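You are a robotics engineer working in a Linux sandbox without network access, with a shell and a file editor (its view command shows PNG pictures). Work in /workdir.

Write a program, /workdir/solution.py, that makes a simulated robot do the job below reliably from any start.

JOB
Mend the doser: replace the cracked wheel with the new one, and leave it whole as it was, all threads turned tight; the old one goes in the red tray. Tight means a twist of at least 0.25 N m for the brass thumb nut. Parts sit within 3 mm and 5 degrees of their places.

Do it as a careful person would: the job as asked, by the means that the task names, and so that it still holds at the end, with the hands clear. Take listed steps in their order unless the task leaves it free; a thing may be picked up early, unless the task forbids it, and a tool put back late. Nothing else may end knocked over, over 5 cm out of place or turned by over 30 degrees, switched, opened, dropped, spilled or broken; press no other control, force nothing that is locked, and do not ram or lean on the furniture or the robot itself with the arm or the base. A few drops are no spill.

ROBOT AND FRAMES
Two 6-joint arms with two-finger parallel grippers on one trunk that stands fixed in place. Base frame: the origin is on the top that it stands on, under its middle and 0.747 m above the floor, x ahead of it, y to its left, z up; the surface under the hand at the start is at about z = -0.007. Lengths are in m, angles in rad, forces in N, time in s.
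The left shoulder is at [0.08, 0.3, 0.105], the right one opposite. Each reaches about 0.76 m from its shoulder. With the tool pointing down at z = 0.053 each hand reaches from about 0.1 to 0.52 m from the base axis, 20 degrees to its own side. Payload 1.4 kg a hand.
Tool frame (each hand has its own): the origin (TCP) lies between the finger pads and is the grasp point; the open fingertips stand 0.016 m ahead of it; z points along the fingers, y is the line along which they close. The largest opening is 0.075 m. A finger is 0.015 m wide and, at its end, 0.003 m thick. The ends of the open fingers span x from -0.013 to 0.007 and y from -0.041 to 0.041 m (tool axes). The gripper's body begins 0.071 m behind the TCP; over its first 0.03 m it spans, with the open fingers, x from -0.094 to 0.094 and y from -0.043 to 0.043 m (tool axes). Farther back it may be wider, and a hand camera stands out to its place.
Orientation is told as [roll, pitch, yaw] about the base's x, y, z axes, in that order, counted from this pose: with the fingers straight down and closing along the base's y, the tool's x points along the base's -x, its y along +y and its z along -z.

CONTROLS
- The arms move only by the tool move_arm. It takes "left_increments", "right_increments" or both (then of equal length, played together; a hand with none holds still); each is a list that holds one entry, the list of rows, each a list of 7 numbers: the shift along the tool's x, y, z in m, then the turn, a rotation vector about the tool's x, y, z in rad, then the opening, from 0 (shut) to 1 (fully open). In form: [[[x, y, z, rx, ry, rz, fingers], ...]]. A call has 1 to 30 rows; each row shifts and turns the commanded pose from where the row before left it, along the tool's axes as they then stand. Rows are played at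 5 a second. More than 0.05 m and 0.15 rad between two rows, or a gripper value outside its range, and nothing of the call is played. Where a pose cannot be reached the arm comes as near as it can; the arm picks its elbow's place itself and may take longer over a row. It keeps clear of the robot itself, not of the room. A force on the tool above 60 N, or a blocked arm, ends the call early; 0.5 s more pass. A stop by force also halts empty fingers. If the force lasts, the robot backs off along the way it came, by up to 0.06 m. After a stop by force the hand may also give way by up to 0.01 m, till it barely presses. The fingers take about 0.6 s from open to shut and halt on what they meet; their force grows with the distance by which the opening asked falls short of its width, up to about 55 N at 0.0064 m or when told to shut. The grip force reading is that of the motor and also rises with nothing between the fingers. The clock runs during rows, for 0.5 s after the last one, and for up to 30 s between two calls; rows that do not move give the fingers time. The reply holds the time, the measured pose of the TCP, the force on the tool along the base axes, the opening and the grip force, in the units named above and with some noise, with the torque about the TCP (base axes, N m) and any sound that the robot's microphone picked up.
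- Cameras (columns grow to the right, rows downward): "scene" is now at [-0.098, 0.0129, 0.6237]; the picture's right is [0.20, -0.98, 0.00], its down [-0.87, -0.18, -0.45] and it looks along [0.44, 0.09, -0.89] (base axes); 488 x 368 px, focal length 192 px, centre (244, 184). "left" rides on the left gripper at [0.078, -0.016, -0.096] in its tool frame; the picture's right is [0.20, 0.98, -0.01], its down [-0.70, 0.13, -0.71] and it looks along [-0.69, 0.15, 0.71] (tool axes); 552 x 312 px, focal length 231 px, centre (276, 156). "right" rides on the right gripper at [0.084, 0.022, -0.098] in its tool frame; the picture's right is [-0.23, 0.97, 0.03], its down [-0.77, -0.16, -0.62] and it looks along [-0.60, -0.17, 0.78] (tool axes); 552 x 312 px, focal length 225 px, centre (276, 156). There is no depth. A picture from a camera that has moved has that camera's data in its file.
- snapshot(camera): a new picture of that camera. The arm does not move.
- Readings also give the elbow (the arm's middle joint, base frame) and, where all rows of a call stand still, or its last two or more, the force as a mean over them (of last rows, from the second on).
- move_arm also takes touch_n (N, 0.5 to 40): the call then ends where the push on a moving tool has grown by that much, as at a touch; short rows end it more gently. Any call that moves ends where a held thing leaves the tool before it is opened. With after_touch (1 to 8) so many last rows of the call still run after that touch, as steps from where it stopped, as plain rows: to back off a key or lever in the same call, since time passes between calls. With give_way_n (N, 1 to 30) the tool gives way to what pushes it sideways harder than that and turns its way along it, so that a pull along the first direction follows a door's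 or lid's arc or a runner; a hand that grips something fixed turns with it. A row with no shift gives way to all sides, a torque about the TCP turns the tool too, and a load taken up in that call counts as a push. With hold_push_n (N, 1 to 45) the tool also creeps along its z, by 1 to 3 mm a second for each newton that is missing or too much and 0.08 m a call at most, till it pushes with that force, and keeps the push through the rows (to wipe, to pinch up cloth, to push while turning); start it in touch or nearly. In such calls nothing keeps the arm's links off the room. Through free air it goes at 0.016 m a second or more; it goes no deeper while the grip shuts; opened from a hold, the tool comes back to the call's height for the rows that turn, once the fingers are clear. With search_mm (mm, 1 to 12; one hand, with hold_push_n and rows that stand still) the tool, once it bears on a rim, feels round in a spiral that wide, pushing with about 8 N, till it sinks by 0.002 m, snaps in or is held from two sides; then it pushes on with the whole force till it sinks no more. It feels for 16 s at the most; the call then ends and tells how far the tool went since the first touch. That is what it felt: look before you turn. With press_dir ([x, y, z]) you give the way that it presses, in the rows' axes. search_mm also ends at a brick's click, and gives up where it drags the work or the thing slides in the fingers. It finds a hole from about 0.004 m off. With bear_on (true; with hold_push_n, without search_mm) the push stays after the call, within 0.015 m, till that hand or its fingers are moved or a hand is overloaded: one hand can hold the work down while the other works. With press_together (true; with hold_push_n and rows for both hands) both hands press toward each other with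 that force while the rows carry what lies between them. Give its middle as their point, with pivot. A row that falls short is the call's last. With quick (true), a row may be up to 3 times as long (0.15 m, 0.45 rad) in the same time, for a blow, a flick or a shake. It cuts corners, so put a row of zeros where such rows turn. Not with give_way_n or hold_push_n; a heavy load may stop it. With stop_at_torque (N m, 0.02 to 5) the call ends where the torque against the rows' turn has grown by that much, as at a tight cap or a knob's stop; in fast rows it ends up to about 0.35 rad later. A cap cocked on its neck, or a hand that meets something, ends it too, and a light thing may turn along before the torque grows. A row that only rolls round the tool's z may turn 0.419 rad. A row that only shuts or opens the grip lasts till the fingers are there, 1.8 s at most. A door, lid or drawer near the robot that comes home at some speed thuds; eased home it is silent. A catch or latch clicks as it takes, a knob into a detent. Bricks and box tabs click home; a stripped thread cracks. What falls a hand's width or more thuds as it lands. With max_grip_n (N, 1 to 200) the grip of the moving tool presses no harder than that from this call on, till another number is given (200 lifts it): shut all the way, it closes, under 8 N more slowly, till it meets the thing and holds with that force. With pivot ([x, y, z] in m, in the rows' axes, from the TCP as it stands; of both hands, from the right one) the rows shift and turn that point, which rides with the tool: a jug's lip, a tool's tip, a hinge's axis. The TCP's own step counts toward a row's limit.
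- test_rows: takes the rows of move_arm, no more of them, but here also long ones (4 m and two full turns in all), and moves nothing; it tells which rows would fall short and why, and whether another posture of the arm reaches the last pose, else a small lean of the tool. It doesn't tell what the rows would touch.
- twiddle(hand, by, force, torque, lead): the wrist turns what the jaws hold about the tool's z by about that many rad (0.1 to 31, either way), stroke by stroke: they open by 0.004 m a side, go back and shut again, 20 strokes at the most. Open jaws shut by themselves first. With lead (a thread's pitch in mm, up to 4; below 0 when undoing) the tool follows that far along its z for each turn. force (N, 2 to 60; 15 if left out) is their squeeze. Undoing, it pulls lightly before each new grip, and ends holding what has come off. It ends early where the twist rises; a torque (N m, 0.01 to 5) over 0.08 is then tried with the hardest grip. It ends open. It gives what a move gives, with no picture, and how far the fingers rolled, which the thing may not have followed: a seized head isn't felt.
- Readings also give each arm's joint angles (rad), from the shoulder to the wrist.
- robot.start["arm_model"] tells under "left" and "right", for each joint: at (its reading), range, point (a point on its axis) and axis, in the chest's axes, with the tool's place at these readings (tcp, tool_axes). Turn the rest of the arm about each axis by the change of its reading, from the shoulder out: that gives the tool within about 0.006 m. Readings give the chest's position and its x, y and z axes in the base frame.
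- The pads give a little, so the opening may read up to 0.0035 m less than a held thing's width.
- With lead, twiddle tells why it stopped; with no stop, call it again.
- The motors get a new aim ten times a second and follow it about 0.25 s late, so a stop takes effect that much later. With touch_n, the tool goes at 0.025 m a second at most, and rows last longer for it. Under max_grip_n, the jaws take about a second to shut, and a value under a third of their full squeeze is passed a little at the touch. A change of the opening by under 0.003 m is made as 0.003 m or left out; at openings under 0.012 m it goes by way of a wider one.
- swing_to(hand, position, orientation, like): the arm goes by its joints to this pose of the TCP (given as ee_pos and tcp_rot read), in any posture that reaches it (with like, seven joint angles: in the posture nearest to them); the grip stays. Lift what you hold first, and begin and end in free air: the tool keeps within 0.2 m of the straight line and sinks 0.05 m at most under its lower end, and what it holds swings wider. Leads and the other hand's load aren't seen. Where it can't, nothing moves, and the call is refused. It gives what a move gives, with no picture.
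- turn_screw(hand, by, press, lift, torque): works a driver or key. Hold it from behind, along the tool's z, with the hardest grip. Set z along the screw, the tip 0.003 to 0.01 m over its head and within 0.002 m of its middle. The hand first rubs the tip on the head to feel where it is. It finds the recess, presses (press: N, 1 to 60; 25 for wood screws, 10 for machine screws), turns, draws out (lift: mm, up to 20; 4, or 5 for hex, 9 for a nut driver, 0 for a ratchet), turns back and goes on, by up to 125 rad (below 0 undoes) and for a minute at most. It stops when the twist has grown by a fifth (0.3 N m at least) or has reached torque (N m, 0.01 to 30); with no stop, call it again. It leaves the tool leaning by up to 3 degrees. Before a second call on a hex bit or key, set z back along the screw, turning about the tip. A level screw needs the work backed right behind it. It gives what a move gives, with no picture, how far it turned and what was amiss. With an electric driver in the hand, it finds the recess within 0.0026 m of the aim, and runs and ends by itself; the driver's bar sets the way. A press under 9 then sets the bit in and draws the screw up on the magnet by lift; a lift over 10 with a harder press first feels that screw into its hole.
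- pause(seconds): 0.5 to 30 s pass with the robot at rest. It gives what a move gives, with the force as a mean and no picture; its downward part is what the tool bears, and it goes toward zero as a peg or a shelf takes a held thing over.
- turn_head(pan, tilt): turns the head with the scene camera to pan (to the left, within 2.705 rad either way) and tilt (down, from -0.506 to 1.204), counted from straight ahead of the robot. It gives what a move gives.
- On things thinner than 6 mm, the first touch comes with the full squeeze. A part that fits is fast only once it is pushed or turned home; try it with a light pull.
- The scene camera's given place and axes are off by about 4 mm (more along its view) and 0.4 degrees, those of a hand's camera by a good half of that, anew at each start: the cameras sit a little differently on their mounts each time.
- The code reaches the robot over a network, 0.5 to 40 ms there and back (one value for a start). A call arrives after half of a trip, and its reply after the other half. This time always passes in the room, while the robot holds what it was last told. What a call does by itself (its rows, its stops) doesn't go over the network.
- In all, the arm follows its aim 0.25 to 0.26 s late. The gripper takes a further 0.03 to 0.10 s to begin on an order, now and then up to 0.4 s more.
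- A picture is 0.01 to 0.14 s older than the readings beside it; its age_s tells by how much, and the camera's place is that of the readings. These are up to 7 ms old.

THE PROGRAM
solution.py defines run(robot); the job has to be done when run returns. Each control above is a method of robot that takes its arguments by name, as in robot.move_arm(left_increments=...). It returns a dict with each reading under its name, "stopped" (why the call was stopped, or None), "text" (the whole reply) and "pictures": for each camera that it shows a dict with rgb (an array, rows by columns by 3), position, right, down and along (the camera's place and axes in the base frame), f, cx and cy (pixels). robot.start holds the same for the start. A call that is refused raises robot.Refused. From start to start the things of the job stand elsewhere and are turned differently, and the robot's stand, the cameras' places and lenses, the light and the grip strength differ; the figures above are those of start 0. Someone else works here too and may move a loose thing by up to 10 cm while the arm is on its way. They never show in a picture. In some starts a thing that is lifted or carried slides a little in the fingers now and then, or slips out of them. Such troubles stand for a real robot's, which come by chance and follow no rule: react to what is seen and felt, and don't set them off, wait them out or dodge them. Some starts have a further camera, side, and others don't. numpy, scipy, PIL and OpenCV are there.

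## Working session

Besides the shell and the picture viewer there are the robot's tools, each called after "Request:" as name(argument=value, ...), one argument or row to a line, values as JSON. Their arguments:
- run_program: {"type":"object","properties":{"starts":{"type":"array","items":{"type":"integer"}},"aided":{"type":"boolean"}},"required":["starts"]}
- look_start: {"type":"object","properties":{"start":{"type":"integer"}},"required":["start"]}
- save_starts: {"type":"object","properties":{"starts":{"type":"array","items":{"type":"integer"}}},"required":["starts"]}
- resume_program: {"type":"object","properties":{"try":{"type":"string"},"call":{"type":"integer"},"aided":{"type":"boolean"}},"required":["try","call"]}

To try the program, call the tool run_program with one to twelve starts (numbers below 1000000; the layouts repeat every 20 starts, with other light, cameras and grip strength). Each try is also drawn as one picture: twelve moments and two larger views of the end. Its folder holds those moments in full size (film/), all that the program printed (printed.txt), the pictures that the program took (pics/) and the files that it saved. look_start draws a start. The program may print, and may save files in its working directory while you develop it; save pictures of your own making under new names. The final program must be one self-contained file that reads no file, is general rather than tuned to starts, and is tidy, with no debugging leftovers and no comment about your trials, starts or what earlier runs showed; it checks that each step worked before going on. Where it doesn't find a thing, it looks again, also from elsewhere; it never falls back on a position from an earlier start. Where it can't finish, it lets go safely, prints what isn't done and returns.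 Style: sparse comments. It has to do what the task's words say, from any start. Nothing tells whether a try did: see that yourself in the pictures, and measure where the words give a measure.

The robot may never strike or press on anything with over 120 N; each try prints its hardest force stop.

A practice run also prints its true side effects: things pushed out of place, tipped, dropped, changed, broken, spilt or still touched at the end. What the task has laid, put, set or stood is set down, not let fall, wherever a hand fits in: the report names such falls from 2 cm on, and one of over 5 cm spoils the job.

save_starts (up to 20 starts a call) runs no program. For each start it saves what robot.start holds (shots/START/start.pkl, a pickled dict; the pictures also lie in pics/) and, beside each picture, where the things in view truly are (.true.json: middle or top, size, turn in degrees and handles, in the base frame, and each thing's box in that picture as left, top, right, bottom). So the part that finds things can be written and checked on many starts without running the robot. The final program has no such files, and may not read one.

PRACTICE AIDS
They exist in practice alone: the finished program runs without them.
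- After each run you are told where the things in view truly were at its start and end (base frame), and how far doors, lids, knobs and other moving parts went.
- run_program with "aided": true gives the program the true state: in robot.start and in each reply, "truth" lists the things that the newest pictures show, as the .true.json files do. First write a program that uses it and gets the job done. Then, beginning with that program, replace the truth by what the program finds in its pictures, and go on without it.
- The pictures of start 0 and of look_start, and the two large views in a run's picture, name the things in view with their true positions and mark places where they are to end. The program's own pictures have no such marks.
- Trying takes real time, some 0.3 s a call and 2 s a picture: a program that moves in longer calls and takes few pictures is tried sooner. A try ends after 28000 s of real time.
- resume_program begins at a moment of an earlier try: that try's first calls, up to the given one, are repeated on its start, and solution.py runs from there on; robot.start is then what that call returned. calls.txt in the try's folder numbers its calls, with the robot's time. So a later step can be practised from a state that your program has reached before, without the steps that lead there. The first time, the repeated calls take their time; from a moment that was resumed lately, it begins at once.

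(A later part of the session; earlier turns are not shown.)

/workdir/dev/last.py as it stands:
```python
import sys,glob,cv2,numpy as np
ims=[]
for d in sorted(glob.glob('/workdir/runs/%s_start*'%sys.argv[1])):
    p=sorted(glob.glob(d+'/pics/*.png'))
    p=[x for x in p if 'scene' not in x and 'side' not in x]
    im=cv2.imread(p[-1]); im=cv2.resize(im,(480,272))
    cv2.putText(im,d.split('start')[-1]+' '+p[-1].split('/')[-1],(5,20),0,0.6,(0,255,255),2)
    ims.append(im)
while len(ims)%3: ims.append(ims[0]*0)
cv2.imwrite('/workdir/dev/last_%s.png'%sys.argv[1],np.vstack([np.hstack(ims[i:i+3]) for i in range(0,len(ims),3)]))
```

Request:
run_program(
  starts=[404,405,406,407,408,409,410,411,412,413,414,415],
)

```text
start 404: the program ran to its end; ended at 730 s after 521 calls; force stops 0; side effects: none; picture: runs/054_start404/film.png
truly, at the start (base frame, m): doser cover middle [0.299, 0.166, 0.092], turned -132.0 degrees; brass thumb nut middle [0.348, 0.221, 0.078], turned -132.0 degrees; red tray top [0.478, 0.385, 0.004], turned -121.0 degrees; red tray middle [0.478, 0.385, 0.012], turned -121.0 degrees; leaflet middle [0.603, -0.018, 0.13], turned -124.0 degrees
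truly, at the end (base frame, m): new wheel middle [0.298, 0.166, 0.07], turned -72.0 degrees; doser cover middle [0.3, 0.166, 0.092], turned -132.0 degrees; brass thumb nut middle [0.348, 0.221, 0.078], turned 88.0 degrees; brass thumb nut middle [0.249, 0.111, 0.078], turned 114.0 degrees; black doser knob middle [0.299, 0.166, 0.098], turned -132.0 degrees; cracked wheel middle [0.476, 0.384, 0.02], turned -90.0 degrees; red tray top [0.478, 0.385, 0.004], turned -121.0 degrees; red tray middle [0.478, 0.385, 0.012], turned -121.0 degrees
The doser is mended.

start 405: the program ran to its end; ended at 734 s after 533 calls; force stops 0; side effects: none; picture: runs/054_start405/film.png
truly, at the start (base frame, m): new wheel middle [0.353, -0.131, 0.014], turned 57.0 degrees; doser cover middle [0.31, -0.322, 0.091], turned 142.0 degrees; brass thumb nut middle [0.37, -0.369, 0.077], turned 142.0 degrees; brass thumb nut middle [0.251, -0.275, 0.077], turned 142.0 degrees; black doser knob middle [0.31, -0.322, 0.097], turned 142.0 degrees; cracked wheel middle [0.31, -0.322, 0.069], turned 142.0 degrees; red tray middle [0.569, -0.465, 0.01], turned 137.0 degrees; leaflet middle [0.209, -0.623, 0.127], turned 137.0 degrees
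truly, at the end (base frame, m): new wheel middle [0.31, -0.322, 0.069], turned -98.0 degrees; doser cover middle [0.309, -0.322, 0.091], turned 142.0 degrees; brass thumb nut middle [0.37, -0.369, 0.077], turned 94.0 degrees; brass thumb nut middle [0.251, -0.275, 0.077], turned 121.0 degrees; black doser knob middle [0.31, -0.322, 0.097], turned 142.0 degrees; cracked wheel middle [0.568, -0.467, 0.018], turned -93.0 degrees; red tray top [0.569, -0.465, 0.002], turned 137.0 degrees; leaflet middle [0.209, -0.623, 0.127], turned 137.0 degrees; red tray middle [0.569, -0.465, 0.01], turned 137.0 degrees
The doser is mended.

start 406: the program ran to its end; ended at 731 s after 531 calls; force stops 0; side effects: none; picture: runs/054_start406/film.png
truly, at the start (base frame, m): new wheel middle [0.106, -0.11, 0.01], turned -8.0 degrees; doser cover middle [0.378, 0.149, 0.091], turned -136.0 degrees; brass thumb nut middle [0.434, 0.205, 0.076], turned -136.0 degrees; brass thumb nut middle [0.322, 0.095, 0.076], turned -136.0 degrees; black doser knob middle [0.378, 0.15, 0.097], turned -136.0 degrees; cracked wheel middle [0.378, 0.15, 0.067], turned -136.0 degrees; red tray top [0.545, 0.34, -0.002], turned -130.0 degrees; red tray middle [0.545, 0.34, 0.006], turned -130.0 degrees; leaflet middle [0.528, -0.153, 0.127], turned -129.0 degrees
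truly, at the end (base frame, m): new wheel middle [0.378, 0.15, 0.067], turned 45.0 degrees; doser cover middle [0.378, 0.149, 0.091], turned -136.0 degrees; brass thumb nut middle [0.434, 0.205, 0.076], turned -44.0 degrees; brass thumb nut middle [0.322, 0.095, 0.076], turned -149.0 degrees; black doser knob middle [0.378, 0.15, 0.097], turned -136.0 degrees; cracked wheel middle [0.548, 0.34, 0.014], turned -100.0 degrees; red tray top [0.545, 0.34, -0.002], turned -130.0 degrees; leaflet middle [0.528, -0.153, 0.127], turned -129.0 degrees; red tray middle [0.545, 0.34, 0.006], turned -130.0 degrees
The doser is mended.

start 407: the program ran to its end; ended at 806 s after 585 calls; force stops 0; side effects: none; picture: runs/054_start407/film.png
truly, at the start (base frame, m): doser cover middle [0.308, 0.166, 0.09], turned -137.0 degrees; brass thumb nut middle [0.364, 0.219, 0.075], turned -137.0 degrees; cracked wheel middle [0.307, 0.166, 0.066], turned -137.0 degrees; red tray middle [0.474, 0.396, 0.006], turned -147.0 degrees; leaflet middle [0.597, 0.036, 0.118], turned -134.0 degrees
truly, at the end (base frame, m): new wheel middle [0.307, 0.166, 0.066], turned -137.0 degrees; doser cover middle [0.307, 0.165, 0.09], turned -137.0 degrees; brass thumb nut middle [0.364, 0.219, 0.075], turned 76.0 degrees; brass thumb nut middle [0.25, 0.113, 0.075], turned 85.0 degrees; black doser knob middle [0.307, 0.166, 0.096], turned -139.0 degrees; cracked wheel middle [0.475, 0.396, 0.014], turned -37.0 degrees; red tray middle [0.474, 0.396, 0.006], turned -147.0 degrees
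The doser is mended.

start 408: the program ran to its end; ended at 776 s after 541 calls; force stops 0; side effects: none; picture: runs/054_start408/film.png
truly, at the start (base frame, m): doser cover middle [0.368, 0.219, 0.085], turned -139.0 degrees; brass thumb nut middle [0.424, 0.268, 0.071], turned -139.0 degrees; black doser knob middle [0.368, 0.22, 0.091], turned -139.0 degrees; cracked wheel middle [0.368, 0.22, 0.063], turned -139.0 degrees; red tray top [0.543, 0.44, -0.003], turned -140.0 degrees; red tray middle [0.543, 0.44, 0.006], turned -140.0 degrees; leaflet middle [0.637, -0.025, 0.126], turned -141.0 degrees
truly, at the end (base frame, m): new wheel middle [0.368, 0.22, 0.063], turned -19.0 degrees; doser cover middle [0.368, 0.22, 0.085], turned -139.0 degrees; brass thumb nut middle [0.424, 0.268, 0.071], turned 100.0 degrees; brass thumb nut middle [0.311, 0.171, 0.071], turned 165.0 degrees; black doser knob middle [0.368, 0.22, 0.091], turned -139.0 degrees; cracked wheel middle [0.541, 0.44, 0.013], turned -170.0 degrees; red tray top [0.544, 0.441, -0.003], turned -140.0 degrees; red tray middle [0.544, 0.441, 0.006], turned -140.0 degrees
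The doser is mended.

start 409: the program ran to its end; ended at 708 s after 488 calls; force stops 0; side effects: none; picture: runs/054_start409/film.png
truly, at the start (base frame, m): new wheel middle [0.359, -0.249, 0.01], turned -87.0 degrees; leaflet middle [0.609, -0.011, 0.123], turned -84.0 degrees
truly, at the end (base frame, m): doser cover middle [0.312, -0.07, 0.089], turned -86.0 degrees; brass thumb nut middle [0.306, 0.008, 0.075], turned 160.0 degrees; cracked wheel middle [0.278, 0.212, 0.014], turned -64.0 degrees; red tray top [0.277, 0.207, -0.003], turned -75.0 degrees; red tray middle [0.277, 0.207, 0.006], turned -75.0 degrees
The doser is mended.

start 410: the program ran to its end; ended at 1065 s after 732 calls; force stops 0; side effects: none; picture: runs/054_start410/film.png
truly, at the start (base frame, m): new wheel middle [0.158, -0.207, 0.009], turned 93.0 degrees; doser cover middle [0.314, -0.095, 0.091], turned -88.0 degrees; brass thumb nut middle [0.311, -0.015, 0.076], turned -88.0 degrees; brass thumb nut middle [0.317, -0.175, 0.076], turned -88.0 degrees; black doser knob middle [0.314, -0.095, 0.097], turned -88.0 degrees; cracked wheel middle [0.314, -0.095, 0.067], turned -88.0 degrees; red tray top [0.268, 0.157, -0.004], turned -96.0 degrees; red tray middle [0.268, 0.157, 0.004], turned -96.0 degrees; leaflet middle [0.651, -0.033, 0.122], turned -84.0 degrees
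truly, at the end (base frame, m): new wheel middle [0.314, -0.095, 0.067], turned 92.0 degrees; doser cover middle [0.315, -0.094, 0.091], turned -88.0 degrees; brass thumb nut middle [0.311, -0.015, 0.076], turned 92.0 degrees; brass thumb nut middle [0.317, -0.175, 0.076], turned 58.0 degrees; black doser knob middle [0.314, -0.095, 0.097], turned -87.0 degrees; cracked wheel middle [0.268, 0.158, 0.013], turned -47.0 degrees; red tray top [0.268, 0.157, -0.004], turned -96.0 degrees; red tray middle [0.268, 0.157, 0.004], turned -96.0 degrees
Trouble: the right arm was stopped: stopped in row 7 (right hand): the held thing left the tool; the commanded pose is now the measured one.
Trouble: the right arm was stopped: stopped in row 10 (right hand): the held thing left the tool; the commanded pose is now the measured one.
The doser is mended.

start 411: the program ran to its end; ended at 761 s after 590 calls; force stops 0; side effects: none; picture: runs/054_start411/film.png
truly, at the start (base frame, m): new wheel middle [0.3, -0.279, 0.01], turned 91.0 degrees; doser cover middle [0.313, -0.068, 0.092], turned -85.0 degrees; brass thumb nut middle [0.306, 0.012, 0.077], turned -85.0 degrees; brass thumb nut middle [0.319, -0.148, 0.077], turned -85.0 degrees; black doser knob middle [0.313, -0.068, 0.099], turned -85.0 degrees; cracked wheel middle [0.313, -0.068, 0.068], turned -85.0 degrees; red tray top [0.264, 0.181, -0.003], turned -81.0 degrees; red tray middle [0.264, 0.181, 0.006], turned -81.0 degrees; leaflet middle [0.598, -0.022, 0.132], turned -94.0 degrees
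truly, at the end (base frame, m): new wheel middle [0.313, -0.068, 0.068], turned 155.0 degrees; doser cover middle [0.313, -0.067, 0.092], turned -85.0 degrees; brass thumb nut middle [0.306, 0.012, 0.077], turned -70.0 degrees; brass thumb nut middle [0.319, -0.148, 0.077], turned 154.0 degrees; black doser knob middle [0.313, -0.068, 0.099], turned -87.0 degrees; cracked wheel middle [0.265, 0.184, 0.014], turned -71.0 degrees; red tray top [0.264, 0.181, -0.003], turned -81.0 degrees; red tray middle [0.264, 0.181, 0.006], turned -81.0 degrees
The doser is mended.

start 412: the program ran to its end; ended at 747 s after 576 calls; force stops 0; side effects: none; picture: runs/054_start412/film.png
truly, at the start (base frame, m): doser cover middle [0.38, 0.162, 0.089], turned -141.0 degrees; brass thumb nut middle [0.438, 0.211, 0.075], turned -141.0 degrees; black doser knob middle [0.379, 0.163, 0.096], turned -141.0 degrees; cracked wheel middle [0.379, 0.163, 0.067], turned -141.0 degrees; red tray top [0.564, 0.38, -0.001], turned -146.0 degrees; red tray middle [0.564, 0.38, 0.007], turned -146.0 degrees; leaflet middle [0.647, -0.019, 0.119], turned -138.0 degrees
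truly, at the end (base frame, m): new wheel middle [0.379, 0.163, 0.067], turned -80.0 degrees; doser cover middle [0.38, 0.163, 0.089], turned -140.0 degrees; brass thumb nut middle [0.438, 0.211, 0.075], turned -109.0 degrees; brass thumb nut middle [0.32, 0.114, 0.075], turned 119.0 degrees; black doser knob middle [0.379, 0.163, 0.096], turned -141.0 degrees; cracked wheel middle [0.564, 0.381, 0.015], turned -76.0 degrees; red tray middle [0.564, 0.38, 0.007], turned -146.0 degrees
The doser is mended.

start 413: the program ran to its end; ended at 839 s after 592 calls; force stops 0; side effects: none; picture: runs/054_start413/film.png
truly, at the start (base frame, m): new wheel middle [0.184, -0.025, 0.011], turned -68.0 degrees; doser cover middle [0.321, 0.164, 0.089], turned -138.0 degrees; brass thumb nut middle [0.377, 0.215, 0.075], turned -138.0 degrees; brass thumb nut middle [0.264, 0.114, 0.075], turned -138.0 degrees; black doser knob middle [0.32, 0.164, 0.095], turned -138.0 degrees; cracked wheel middle [0.32, 0.164, 0.066], turned -138.0 degrees; red tray top [0.519, 0.382, -0.001], turned -147.0 degrees; red tray middle [0.519, 0.382, 0.008], turned -147.0 degrees; leaflet middle [0.596, -0.02, 0.128], turned -124.0 degrees
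truly, at the end (base frame, m): new wheel middle [0.321, 0.164, 0.066], turned -18.0 degrees; doser cover middle [0.32, 0.165, 0.089], turned -138.0 degrees; brass thumb nut middle [0.377, 0.215, 0.075], turned 67.0 degrees; brass thumb nut middle [0.264, 0.114, 0.075], turned 117.0 degrees; black doser knob middle [0.32, 0.164, 0.095], turned -138.0 degrees; cracked wheel middle [0.521, 0.383, 0.015], turned 23.0 degrees; red tray top [0.519, 0.382, -0.001], turned -147.0 degrees; red tray middle [0.519, 0.382, 0.008], turned -147.0 degrees
The doser is mended.

start 414: the program ran to its end; ended at 773 s after 560 calls; force stops 0; side effects: none; picture: runs/054_start414/film.png
truly, at the start (base frame, m): red tray top [0.469, 0.368, 0.003], turned -135.0 degrees; red tray middle [0.469, 0.368, 0.011], turned -135.0 degrees; leaflet middle [0.563, -0.063, 0.122], turned -141.0 degrees
truly, at the end (base frame, m): new wheel middle [0.3, 0.135, 0.073], turned 103.0 degrees; doser cover middle [0.3, 0.135, 0.097], turned -137.0 degrees; brass thumb nut middle [0.358, 0.189, 0.082], turned -125.0 degrees; brass thumb nut middle [0.242, 0.081, 0.082], turned -98.0 degrees; black doser knob middle [0.3, 0.135, 0.104], turned -137.0 degrees; cracked wheel middle [0.468, 0.371, 0.02], turned -124.0 degrees; red tray top [0.469, 0.368, 0.003], turned -135.0 degrees; red tray middle [0.469, 0.368, 0.011], turned -135.0 degrees; leaflet middle [0.563, -0.063, 0.122], turned -141.0 degrees
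The doser is mended.

start 415: the program ran to its end; ended at 834 s after 575 calls; force stops 0; side effects: none; picture: runs/054_start415/film.png
truly, at the start (base frame, m): new wheel middle [0.175, -0.033, 0.013], turned -115.0 degrees; doser cover middle [0.306, 0.103, 0.089], turned -137.0 degrees; brass thumb nut middle [0.36, 0.155, 0.075], turned -137.0 degrees; brass thumb nut middle [0.251, 0.053, 0.075], turned -137.0 degrees; black doser knob middle [0.306, 0.104, 0.095], turned -137.0 degrees; cracked wheel middle [0.306, 0.104, 0.067], turned -137.0 degrees; red tray top [0.48, 0.292, 0.001], turned -147.0 degrees; red tray middle [0.48, 0.292, 0.009], turned -147.0 degrees; leaflet middle [0.559, -0.068, 0.132], turned -130.0 degrees
truly, at the end (base frame, m): new wheel middle [0.305, 0.104, 0.067], turned -137.0 degrees; doser cover middle [0.305, 0.104, 0.089], turned -137.0 degrees; brass thumb nut middle [0.36, 0.155, 0.075], turned 130.0 degrees; brass thumb nut middle [0.251, 0.053, 0.075], turned 165.0 degrees; black doser knob middle [0.306, 0.104, 0.095], turned -137.0 degrees; cracked wheel middle [0.482, 0.293, 0.017], turned -118.0 degrees; red tray top [0.48, 0.292, 0.001], turned -147.0 degrees; red tray middle [0.48, 0.292, 0.009], turned -147.0 degrees; leaflet middle [0.559, -0.068, 0.132], turned -130.0 degrees
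The doser is mended.
```

Request:
run_program(
  starts=[416,417,418,419,420,421,422,423],
)

```text
start 416: the program ran to its end; ended at 768 s after 553 calls; force stops 0; side effects: none; picture: runs/055_start416/film.png
truly, at the start (base frame, m): new wheel middle [0.193, 0.055, 0.013], turned 22.0 degrees; doser cover middle [0.343, 0.206, 0.09], turned -128.0 degrees; brass thumb nut middle [0.39, 0.265, 0.076], turned -128.0 degrees; brass thumb nut middle [0.296, 0.146, 0.076], turned -128.0 degrees; black doser knob middle [0.343, 0.206, 0.097], turned -128.0 degrees; cracked wheel middle [0.343, 0.206, 0.068], turned -128.0 degrees; red tray top [0.492, 0.425, 0.001], turned -129.0 degrees; red tray middle [0.492, 0.425, 0.009], turned -129.0 degrees; leaflet middle [0.539, 0.03, 0.126], turned -149.0 degrees
truly, at the end (base frame, m): new wheel middle [0.343, 0.206, 0.068], turned 52.0 degrees; doser cover middle [0.344, 0.205, 0.09], turned -128.0 degrees; brass thumb nut middle [0.39, 0.265, 0.076], turned 102.0 degrees; brass thumb nut middle [0.296, 0.146, 0.076], turned 136.0 degrees; black doser knob middle [0.343, 0.206, 0.097], turned -128.0 degrees; cracked wheel middle [0.494, 0.425, 0.017], turned -138.0 degrees; red tray top [0.492, 0.425, 0.001], turned -129.0 degrees; red tray middle [0.492, 0.425, 0.009], turned -129.0 degrees
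The doser is mended.

start 417: the program ran to its end; ended at 696 s after 501 calls; force stops 0; side effects: none; picture: runs/055_start417/film.png
truly, at the start (base frame, m): new wheel middle [0.395, -0.307, 0.009], turned -93.0 degrees; leaflet middle [0.573, -0.066, 0.121], turned -76.0 degrees
truly, at the end (base frame, m): new wheel middle [0.281, -0.098, 0.066], turned -85.0 degrees; doser cover middle [0.281, -0.097, 0.089], turned -85.0 degrees; brass thumb nut middle [0.274, -0.02, 0.074], turned 103.0 degrees; black doser knob middle [0.281, -0.098, 0.095], turned -85.0 degrees; cracked wheel middle [0.248, 0.189, 0.013], turned -69.0 degrees; red tray top [0.248, 0.187, -0.003], turned -80.0 degrees; red tray middle [0.248, 0.187, 0.005], turned -80.0 degrees
The doser is mended.

start 418: the program ran to its end; ended at 718 s after 520 calls; force stops 0; side effects: none; picture: runs/055_start418/film.png
truly, at the start (base frame, m): new wheel middle [0.306, -0.392, 0.007], turned 127.0 degrees; red tray top [0.22, 0.18, -0.006], turned -76.0 degrees; red tray middle [0.22, 0.18, 0.003], turned -76.0 degrees; leaflet middle [0.574, -0.125, 0.125], turned -83.0 degrees
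truly, at the end (base frame, m): new wheel middle [0.292, -0.09, 0.063], turned 157.0 degrees; doser cover middle [0.292, -0.09, 0.087], turned -83.0 degrees; brass thumb nut middle [0.282, -0.012, 0.072], turned -88.0 degrees; black doser knob middle [0.292, -0.09, 0.093], turned -83.0 degrees; cracked wheel middle [0.219, 0.182, 0.011], turned -67.0 degrees; red tray top [0.22, 0.18, -0.006], turned -76.0 degrees; red tray middle [0.22, 0.18, 0.003], turned -76.0 degrees
The doser is mended.

start 419: the program ran to its end; ended at 716 s after 515 calls; force stops 0; side effects: none; picture: runs/055_start419/film.png
truly, at the start (base frame, m): new wheel middle [0.339, -0.438, 0.007], turned -7.0 degrees; doser cover middle [0.341, -0.097, 0.087], turned -84.0 degrees; cracked wheel middle [0.341, -0.097, 0.064], turned -84.0 degrees; red tray middle [0.298, 0.19, 0.003], turned -67.0 degrees; leaflet middle [0.612, -0.082, 0.119], turned -66.0 degrees
truly, at the end (base frame, m): cracked wheel middle [0.3, 0.195, 0.011], turned 63.0 degrees; red tray top [0.298, 0.19, -0.006], turned -67.0 degrees; red tray middle [0.298, 0.19, 0.003], turned -67.0 degrees
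The doser is mended.

start 420: the program ran to its end; ended at 723 s after 519 calls; force stops 0; side effects: none; picture: runs/055_start420/film.png
truly, at the start (base frame, m): doser cover middle [0.304, 0.076, 0.088], turned -134.0 degrees; red tray top [0.477, 0.322, -0.003], turned -132.0 degrees; red tray middle [0.477, 0.322, 0.006], turned -132.0 degrees; leaflet middle [0.599, -0.124, 0.13], turned -137.0 degrees
truly, at the end (base frame, m): new wheel middle [0.304, 0.076, 0.065], turned 45.0 degrees; doser cover middle [0.305, 0.076, 0.088], turned -134.0 degrees; brass thumb nut middle [0.357, 0.131, 0.074], turned 138.0 degrees; brass thumb nut middle [0.25, 0.021, 0.074], turned 161.0 degrees; black doser knob middle [0.304, 0.076, 0.094], turned -136.0 degrees; red tray middle [0.477, 0.322, 0.006], turned -132.0 degrees; leaflet middle [0.599, -0.124, 0.13], turned -137.0 degrees
The doser is mended.

start 421: the program ran to its end; ended at 836 s after 617 calls; force stops 0; side effects: none; picture: runs/055_start421/film.png
truly, at the start (base frame, m): new wheel middle [0.37, -0.314, 0.01], turned 57.0 degrees; red tray top [0.255, 0.205, -0.002], turned -92.0 degrees; leaflet middle [0.609, 0.066, 0.134], turned -69.0 degrees
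truly, at the end (base frame, m): new wheel middle [0.312, -0.056, 0.064], turned 37.0 degrees; doser cover middle [0.314, -0.056, 0.086], turned -83.0 degrees; brass thumb nut middle [0.304, 0.018, 0.072], turned 97.0 degrees; black doser knob middle [0.313, -0.056, 0.092], turned -85.0 degrees; cracked wheel middle [0.256, 0.207, 0.014], turned -63.0 degrees; red tray top [0.255, 0.205, -0.002], turned -92.0 degrees; red tray middle [0.255, 0.205, 0.007], turned -92.0 degrees
The doser is mended.

start 422: the program ran to its end; ended at 753 s after 555 calls; force stops 0; side effects: none; picture: runs/055_start422/film.png
truly, at the start (base frame, m): doser cover middle [0.348, 0.234, 0.091], turned -129.0 degrees; brass thumb nut middle [0.396, 0.293, 0.076], turned -129.0 degrees; black doser knob middle [0.347, 0.234, 0.097], turned -129.0 degrees; cracked wheel middle [0.347, 0.234, 0.068], turned -129.0 degrees; red tray top [0.482, 0.469, 0.0], turned -133.0 degrees; red tray middle [0.482, 0.469, 0.008], turned -133.0 degrees; leaflet middle [0.651, 0.121, 0.135], turned -146.0 degrees
truly, at the end (base frame, m): new wheel middle [0.347, 0.234, 0.068], turned 171.0 degrees; doser cover middle [0.348, 0.234, 0.091], turned -130.0 degrees; brass thumb nut middle [0.396, 0.293, 0.076], turned 172.0 degrees; brass thumb nut middle [0.299, 0.175, 0.076], turned -132.0 degrees; black doser knob middle [0.347, 0.234, 0.097], turned -130.0 degrees; red tray middle [0.482, 0.469, 0.008], turned -133.0 degrees
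The doser is mended.

start 423: the program ran to its end; ended at 891 s after 627 calls; force stops 0; side effects: none; picture: runs/055_start423/film.png
truly, at the start (base frame, m): new wheel middle [0.148, 0.011, 0.008], turned 130.0 degrees; doser cover middle [0.199, 0.229, 0.087], turned -97.0 degrees; brass thumb nut middle [0.207, 0.306, 0.073], turned -97.0 degrees; brass thumb nut middle [0.189, 0.151, 0.073], turned -97.0 degrees; black doser knob middle [0.198, 0.229, 0.094], turned -97.0 degrees; cracked wheel middle [0.198, 0.229, 0.064], turned -97.0 degrees; red tray top [0.232, 0.502, -0.005], turned -96.0 degrees; leaflet middle [0.481, 0.301, 0.131], turned -111.0 degrees; red tray middle [0.232, 0.502, 0.003], turned -96.0 degrees
truly, at the end (base frame, m): new wheel middle [0.198, 0.229, 0.064], turned -156.0 degrees; doser cover middle [0.198, 0.228, 0.087], turned -97.0 degrees; brass thumb nut middle [0.207, 0.306, 0.073], turned 175.0 degrees; brass thumb nut middle [0.189, 0.151, 0.073], turned -106.0 degrees; black doser knob middle [0.198, 0.229, 0.094], turned -97.0 degrees; cracked wheel middle [0.236, 0.503, 0.012], turned -46.0 degrees; red tray top [0.232, 0.502, -0.005], turned -96.0 degrees; red tray middle [0.232, 0.502, 0.003], turned -96.0 degrees; leaflet middle [0.481, 0.301, 0.131], turned -111.0 degrees
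The doser is mended.
```

```bash
cd /workdir/dev && python last.py 054 && python last.py 055
```

```text
(no output)
```

View /workdir/dev/last_054.png

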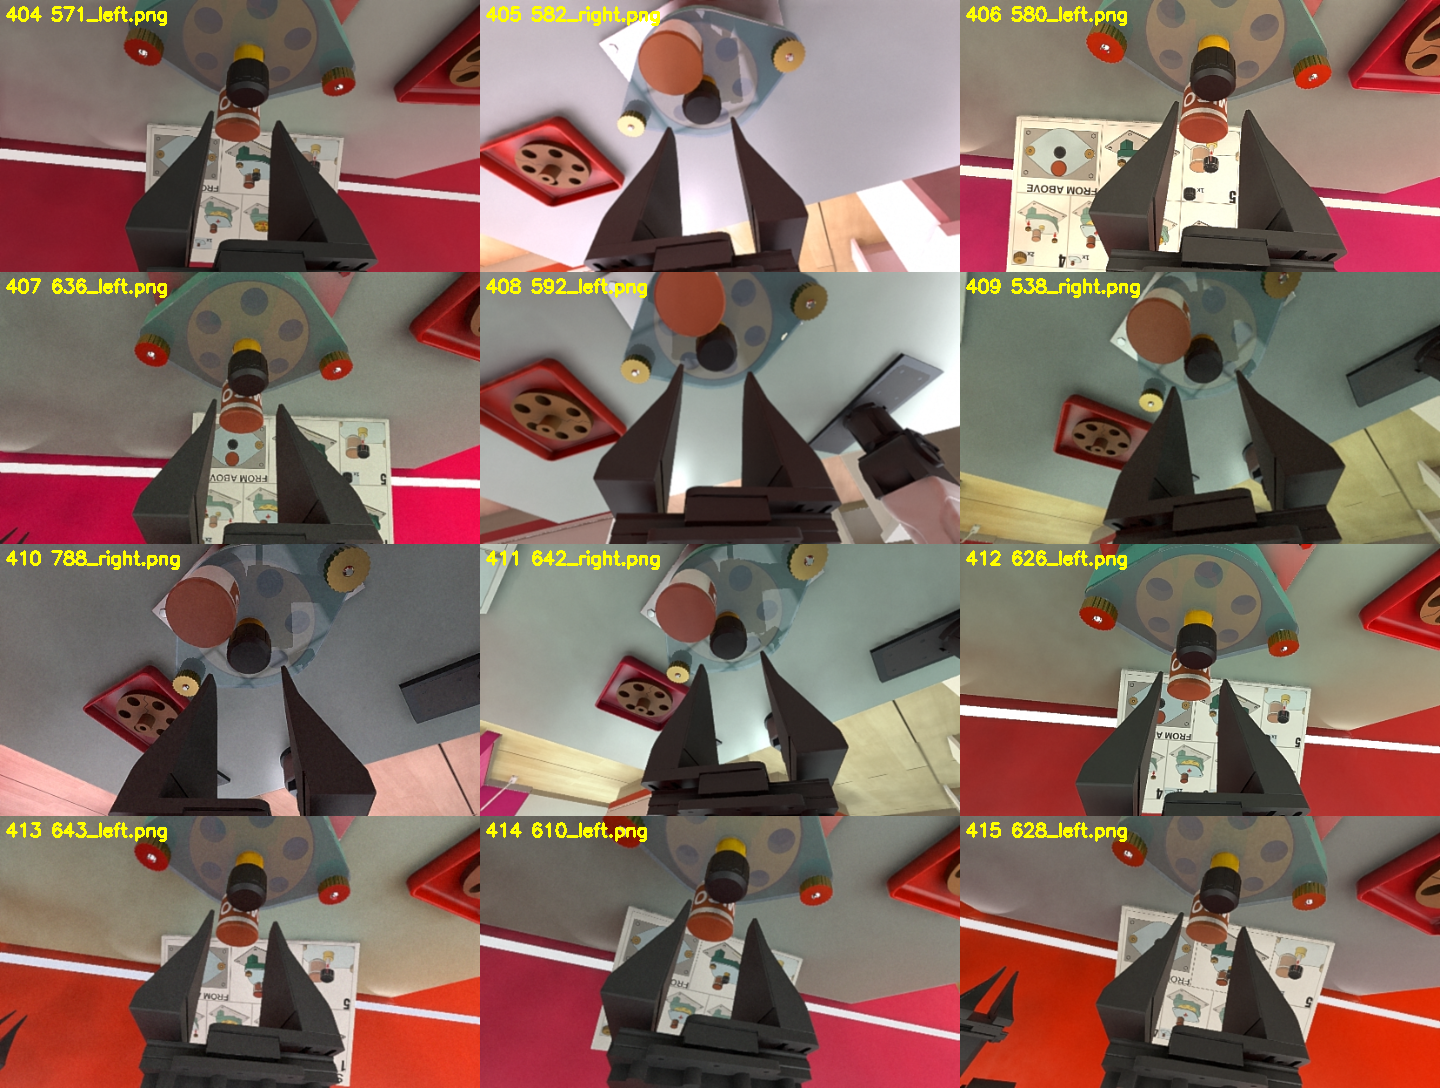

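```bash
cd /workdir/dev && grep -n -i "left the tool\|stopp" ../runs/054_start410/calls.txt | grep -vi torque | cut -c1-160 | head; python - <<'E'
import glob,cv2,numpy as np
def pics(run,d):
    p=sorted(glob.glob('/workdir/runs/%s_start%d/pics/*.png'%(run,d)))
    return [x for x in p if 'scene' not in x and 'side' not in x]
def tile(x):
    im=cv2.resize(cv2.imread(x),(360,204)); cv2.putText(im,x.split('start')[1][:3]+' '+x.split('/')[-1],(5,16),0,0.5,(0,255,255),2); return im
ims=[tile(pics('055',d)[-1]) for d in range(416,424)]+[tile(x) for d in (420,422) for x in pics('055',d)[31:35]]
cv2.imwrite('/workdir/dev/chk_055.png',np.vstack([np.hstack(ims[i:i+4]) for i in range(0,len(ims),4)]))
p=pics('054',410)[16:]
ims=[cv2.resize(tile(x),(200,113)) for x in p]
while len(ims)%8: ims.append(ims[0]*0)
cv2.imwrite('/workdir/dev/chk_410.png',np.vstack([np.hstack(ims[i:i+8]) for i in range(0,len(ims),8)]))
E
cd /workdir; cmp solution.py runs/055_start423/solution.py && echo same; grep -nE "truth|open\(|pickle|note\(|imwrite|sleep" solution.py
```

```text
same
```

View /workdir/dev/chk_055.png

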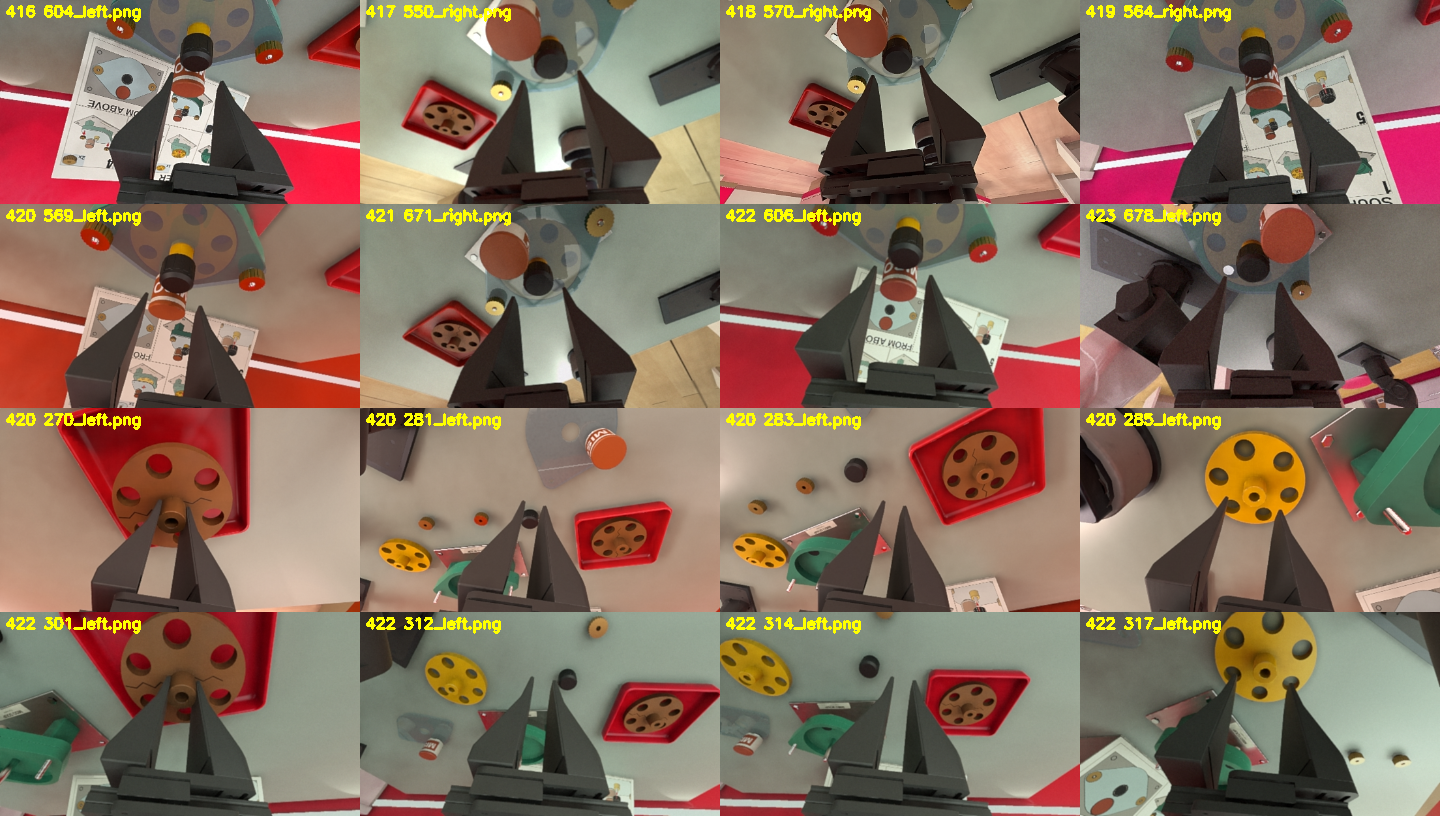

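View /workdir/dev/chk_410.png

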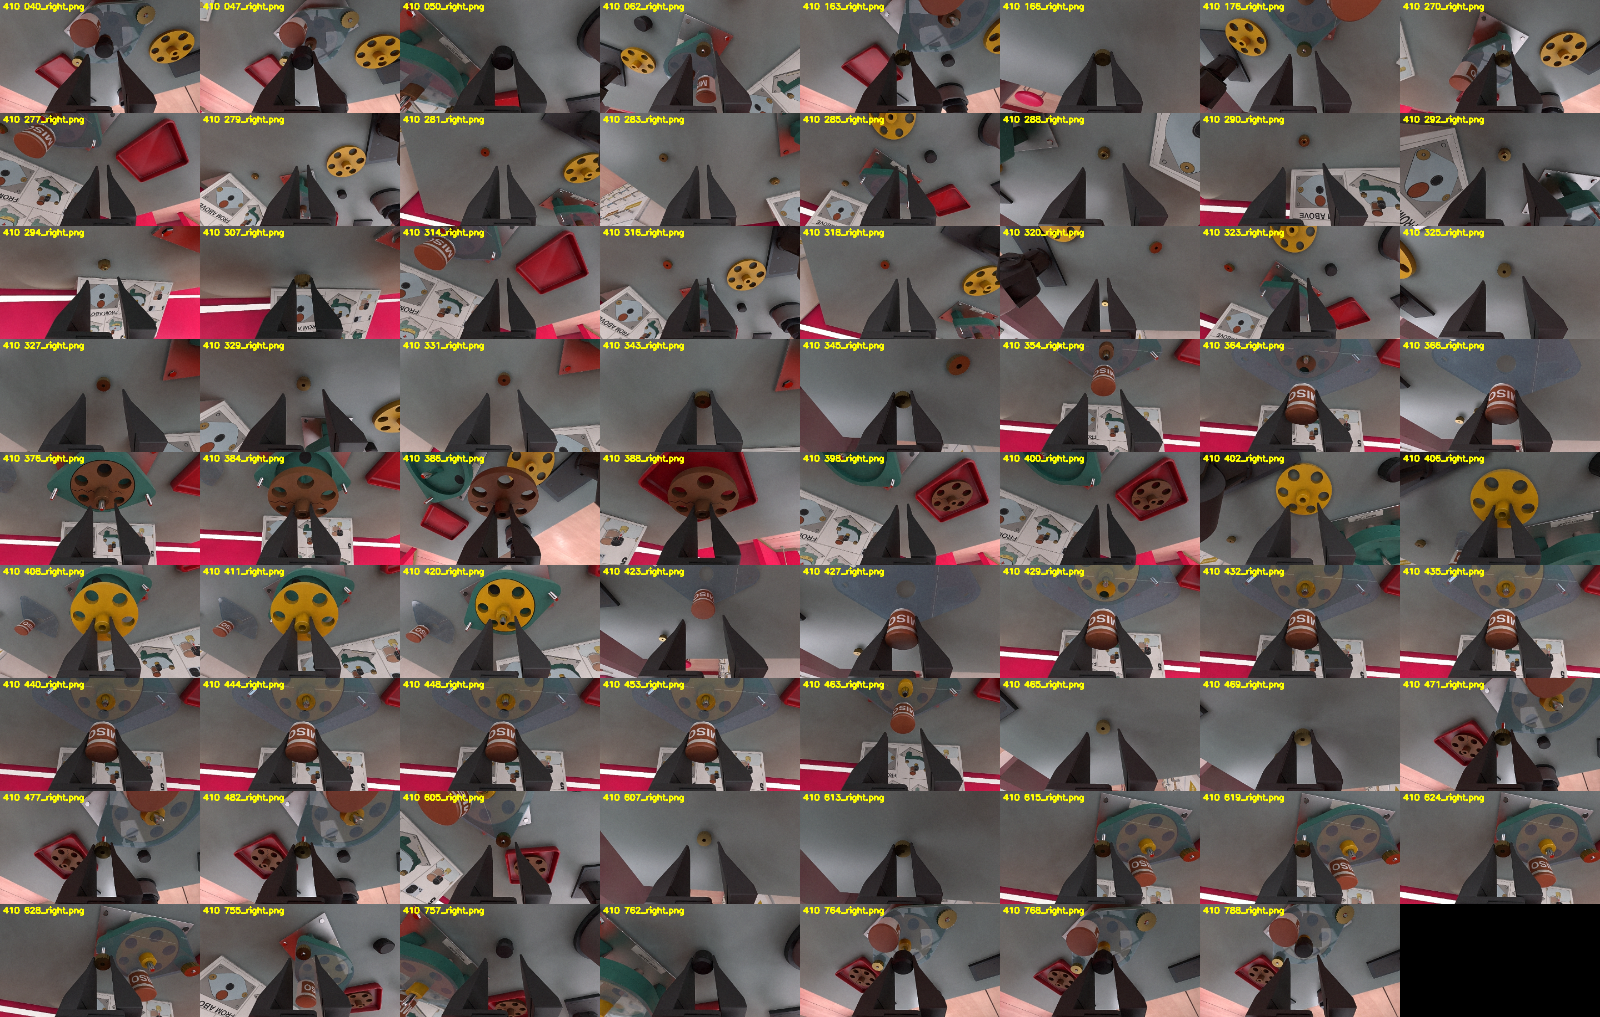

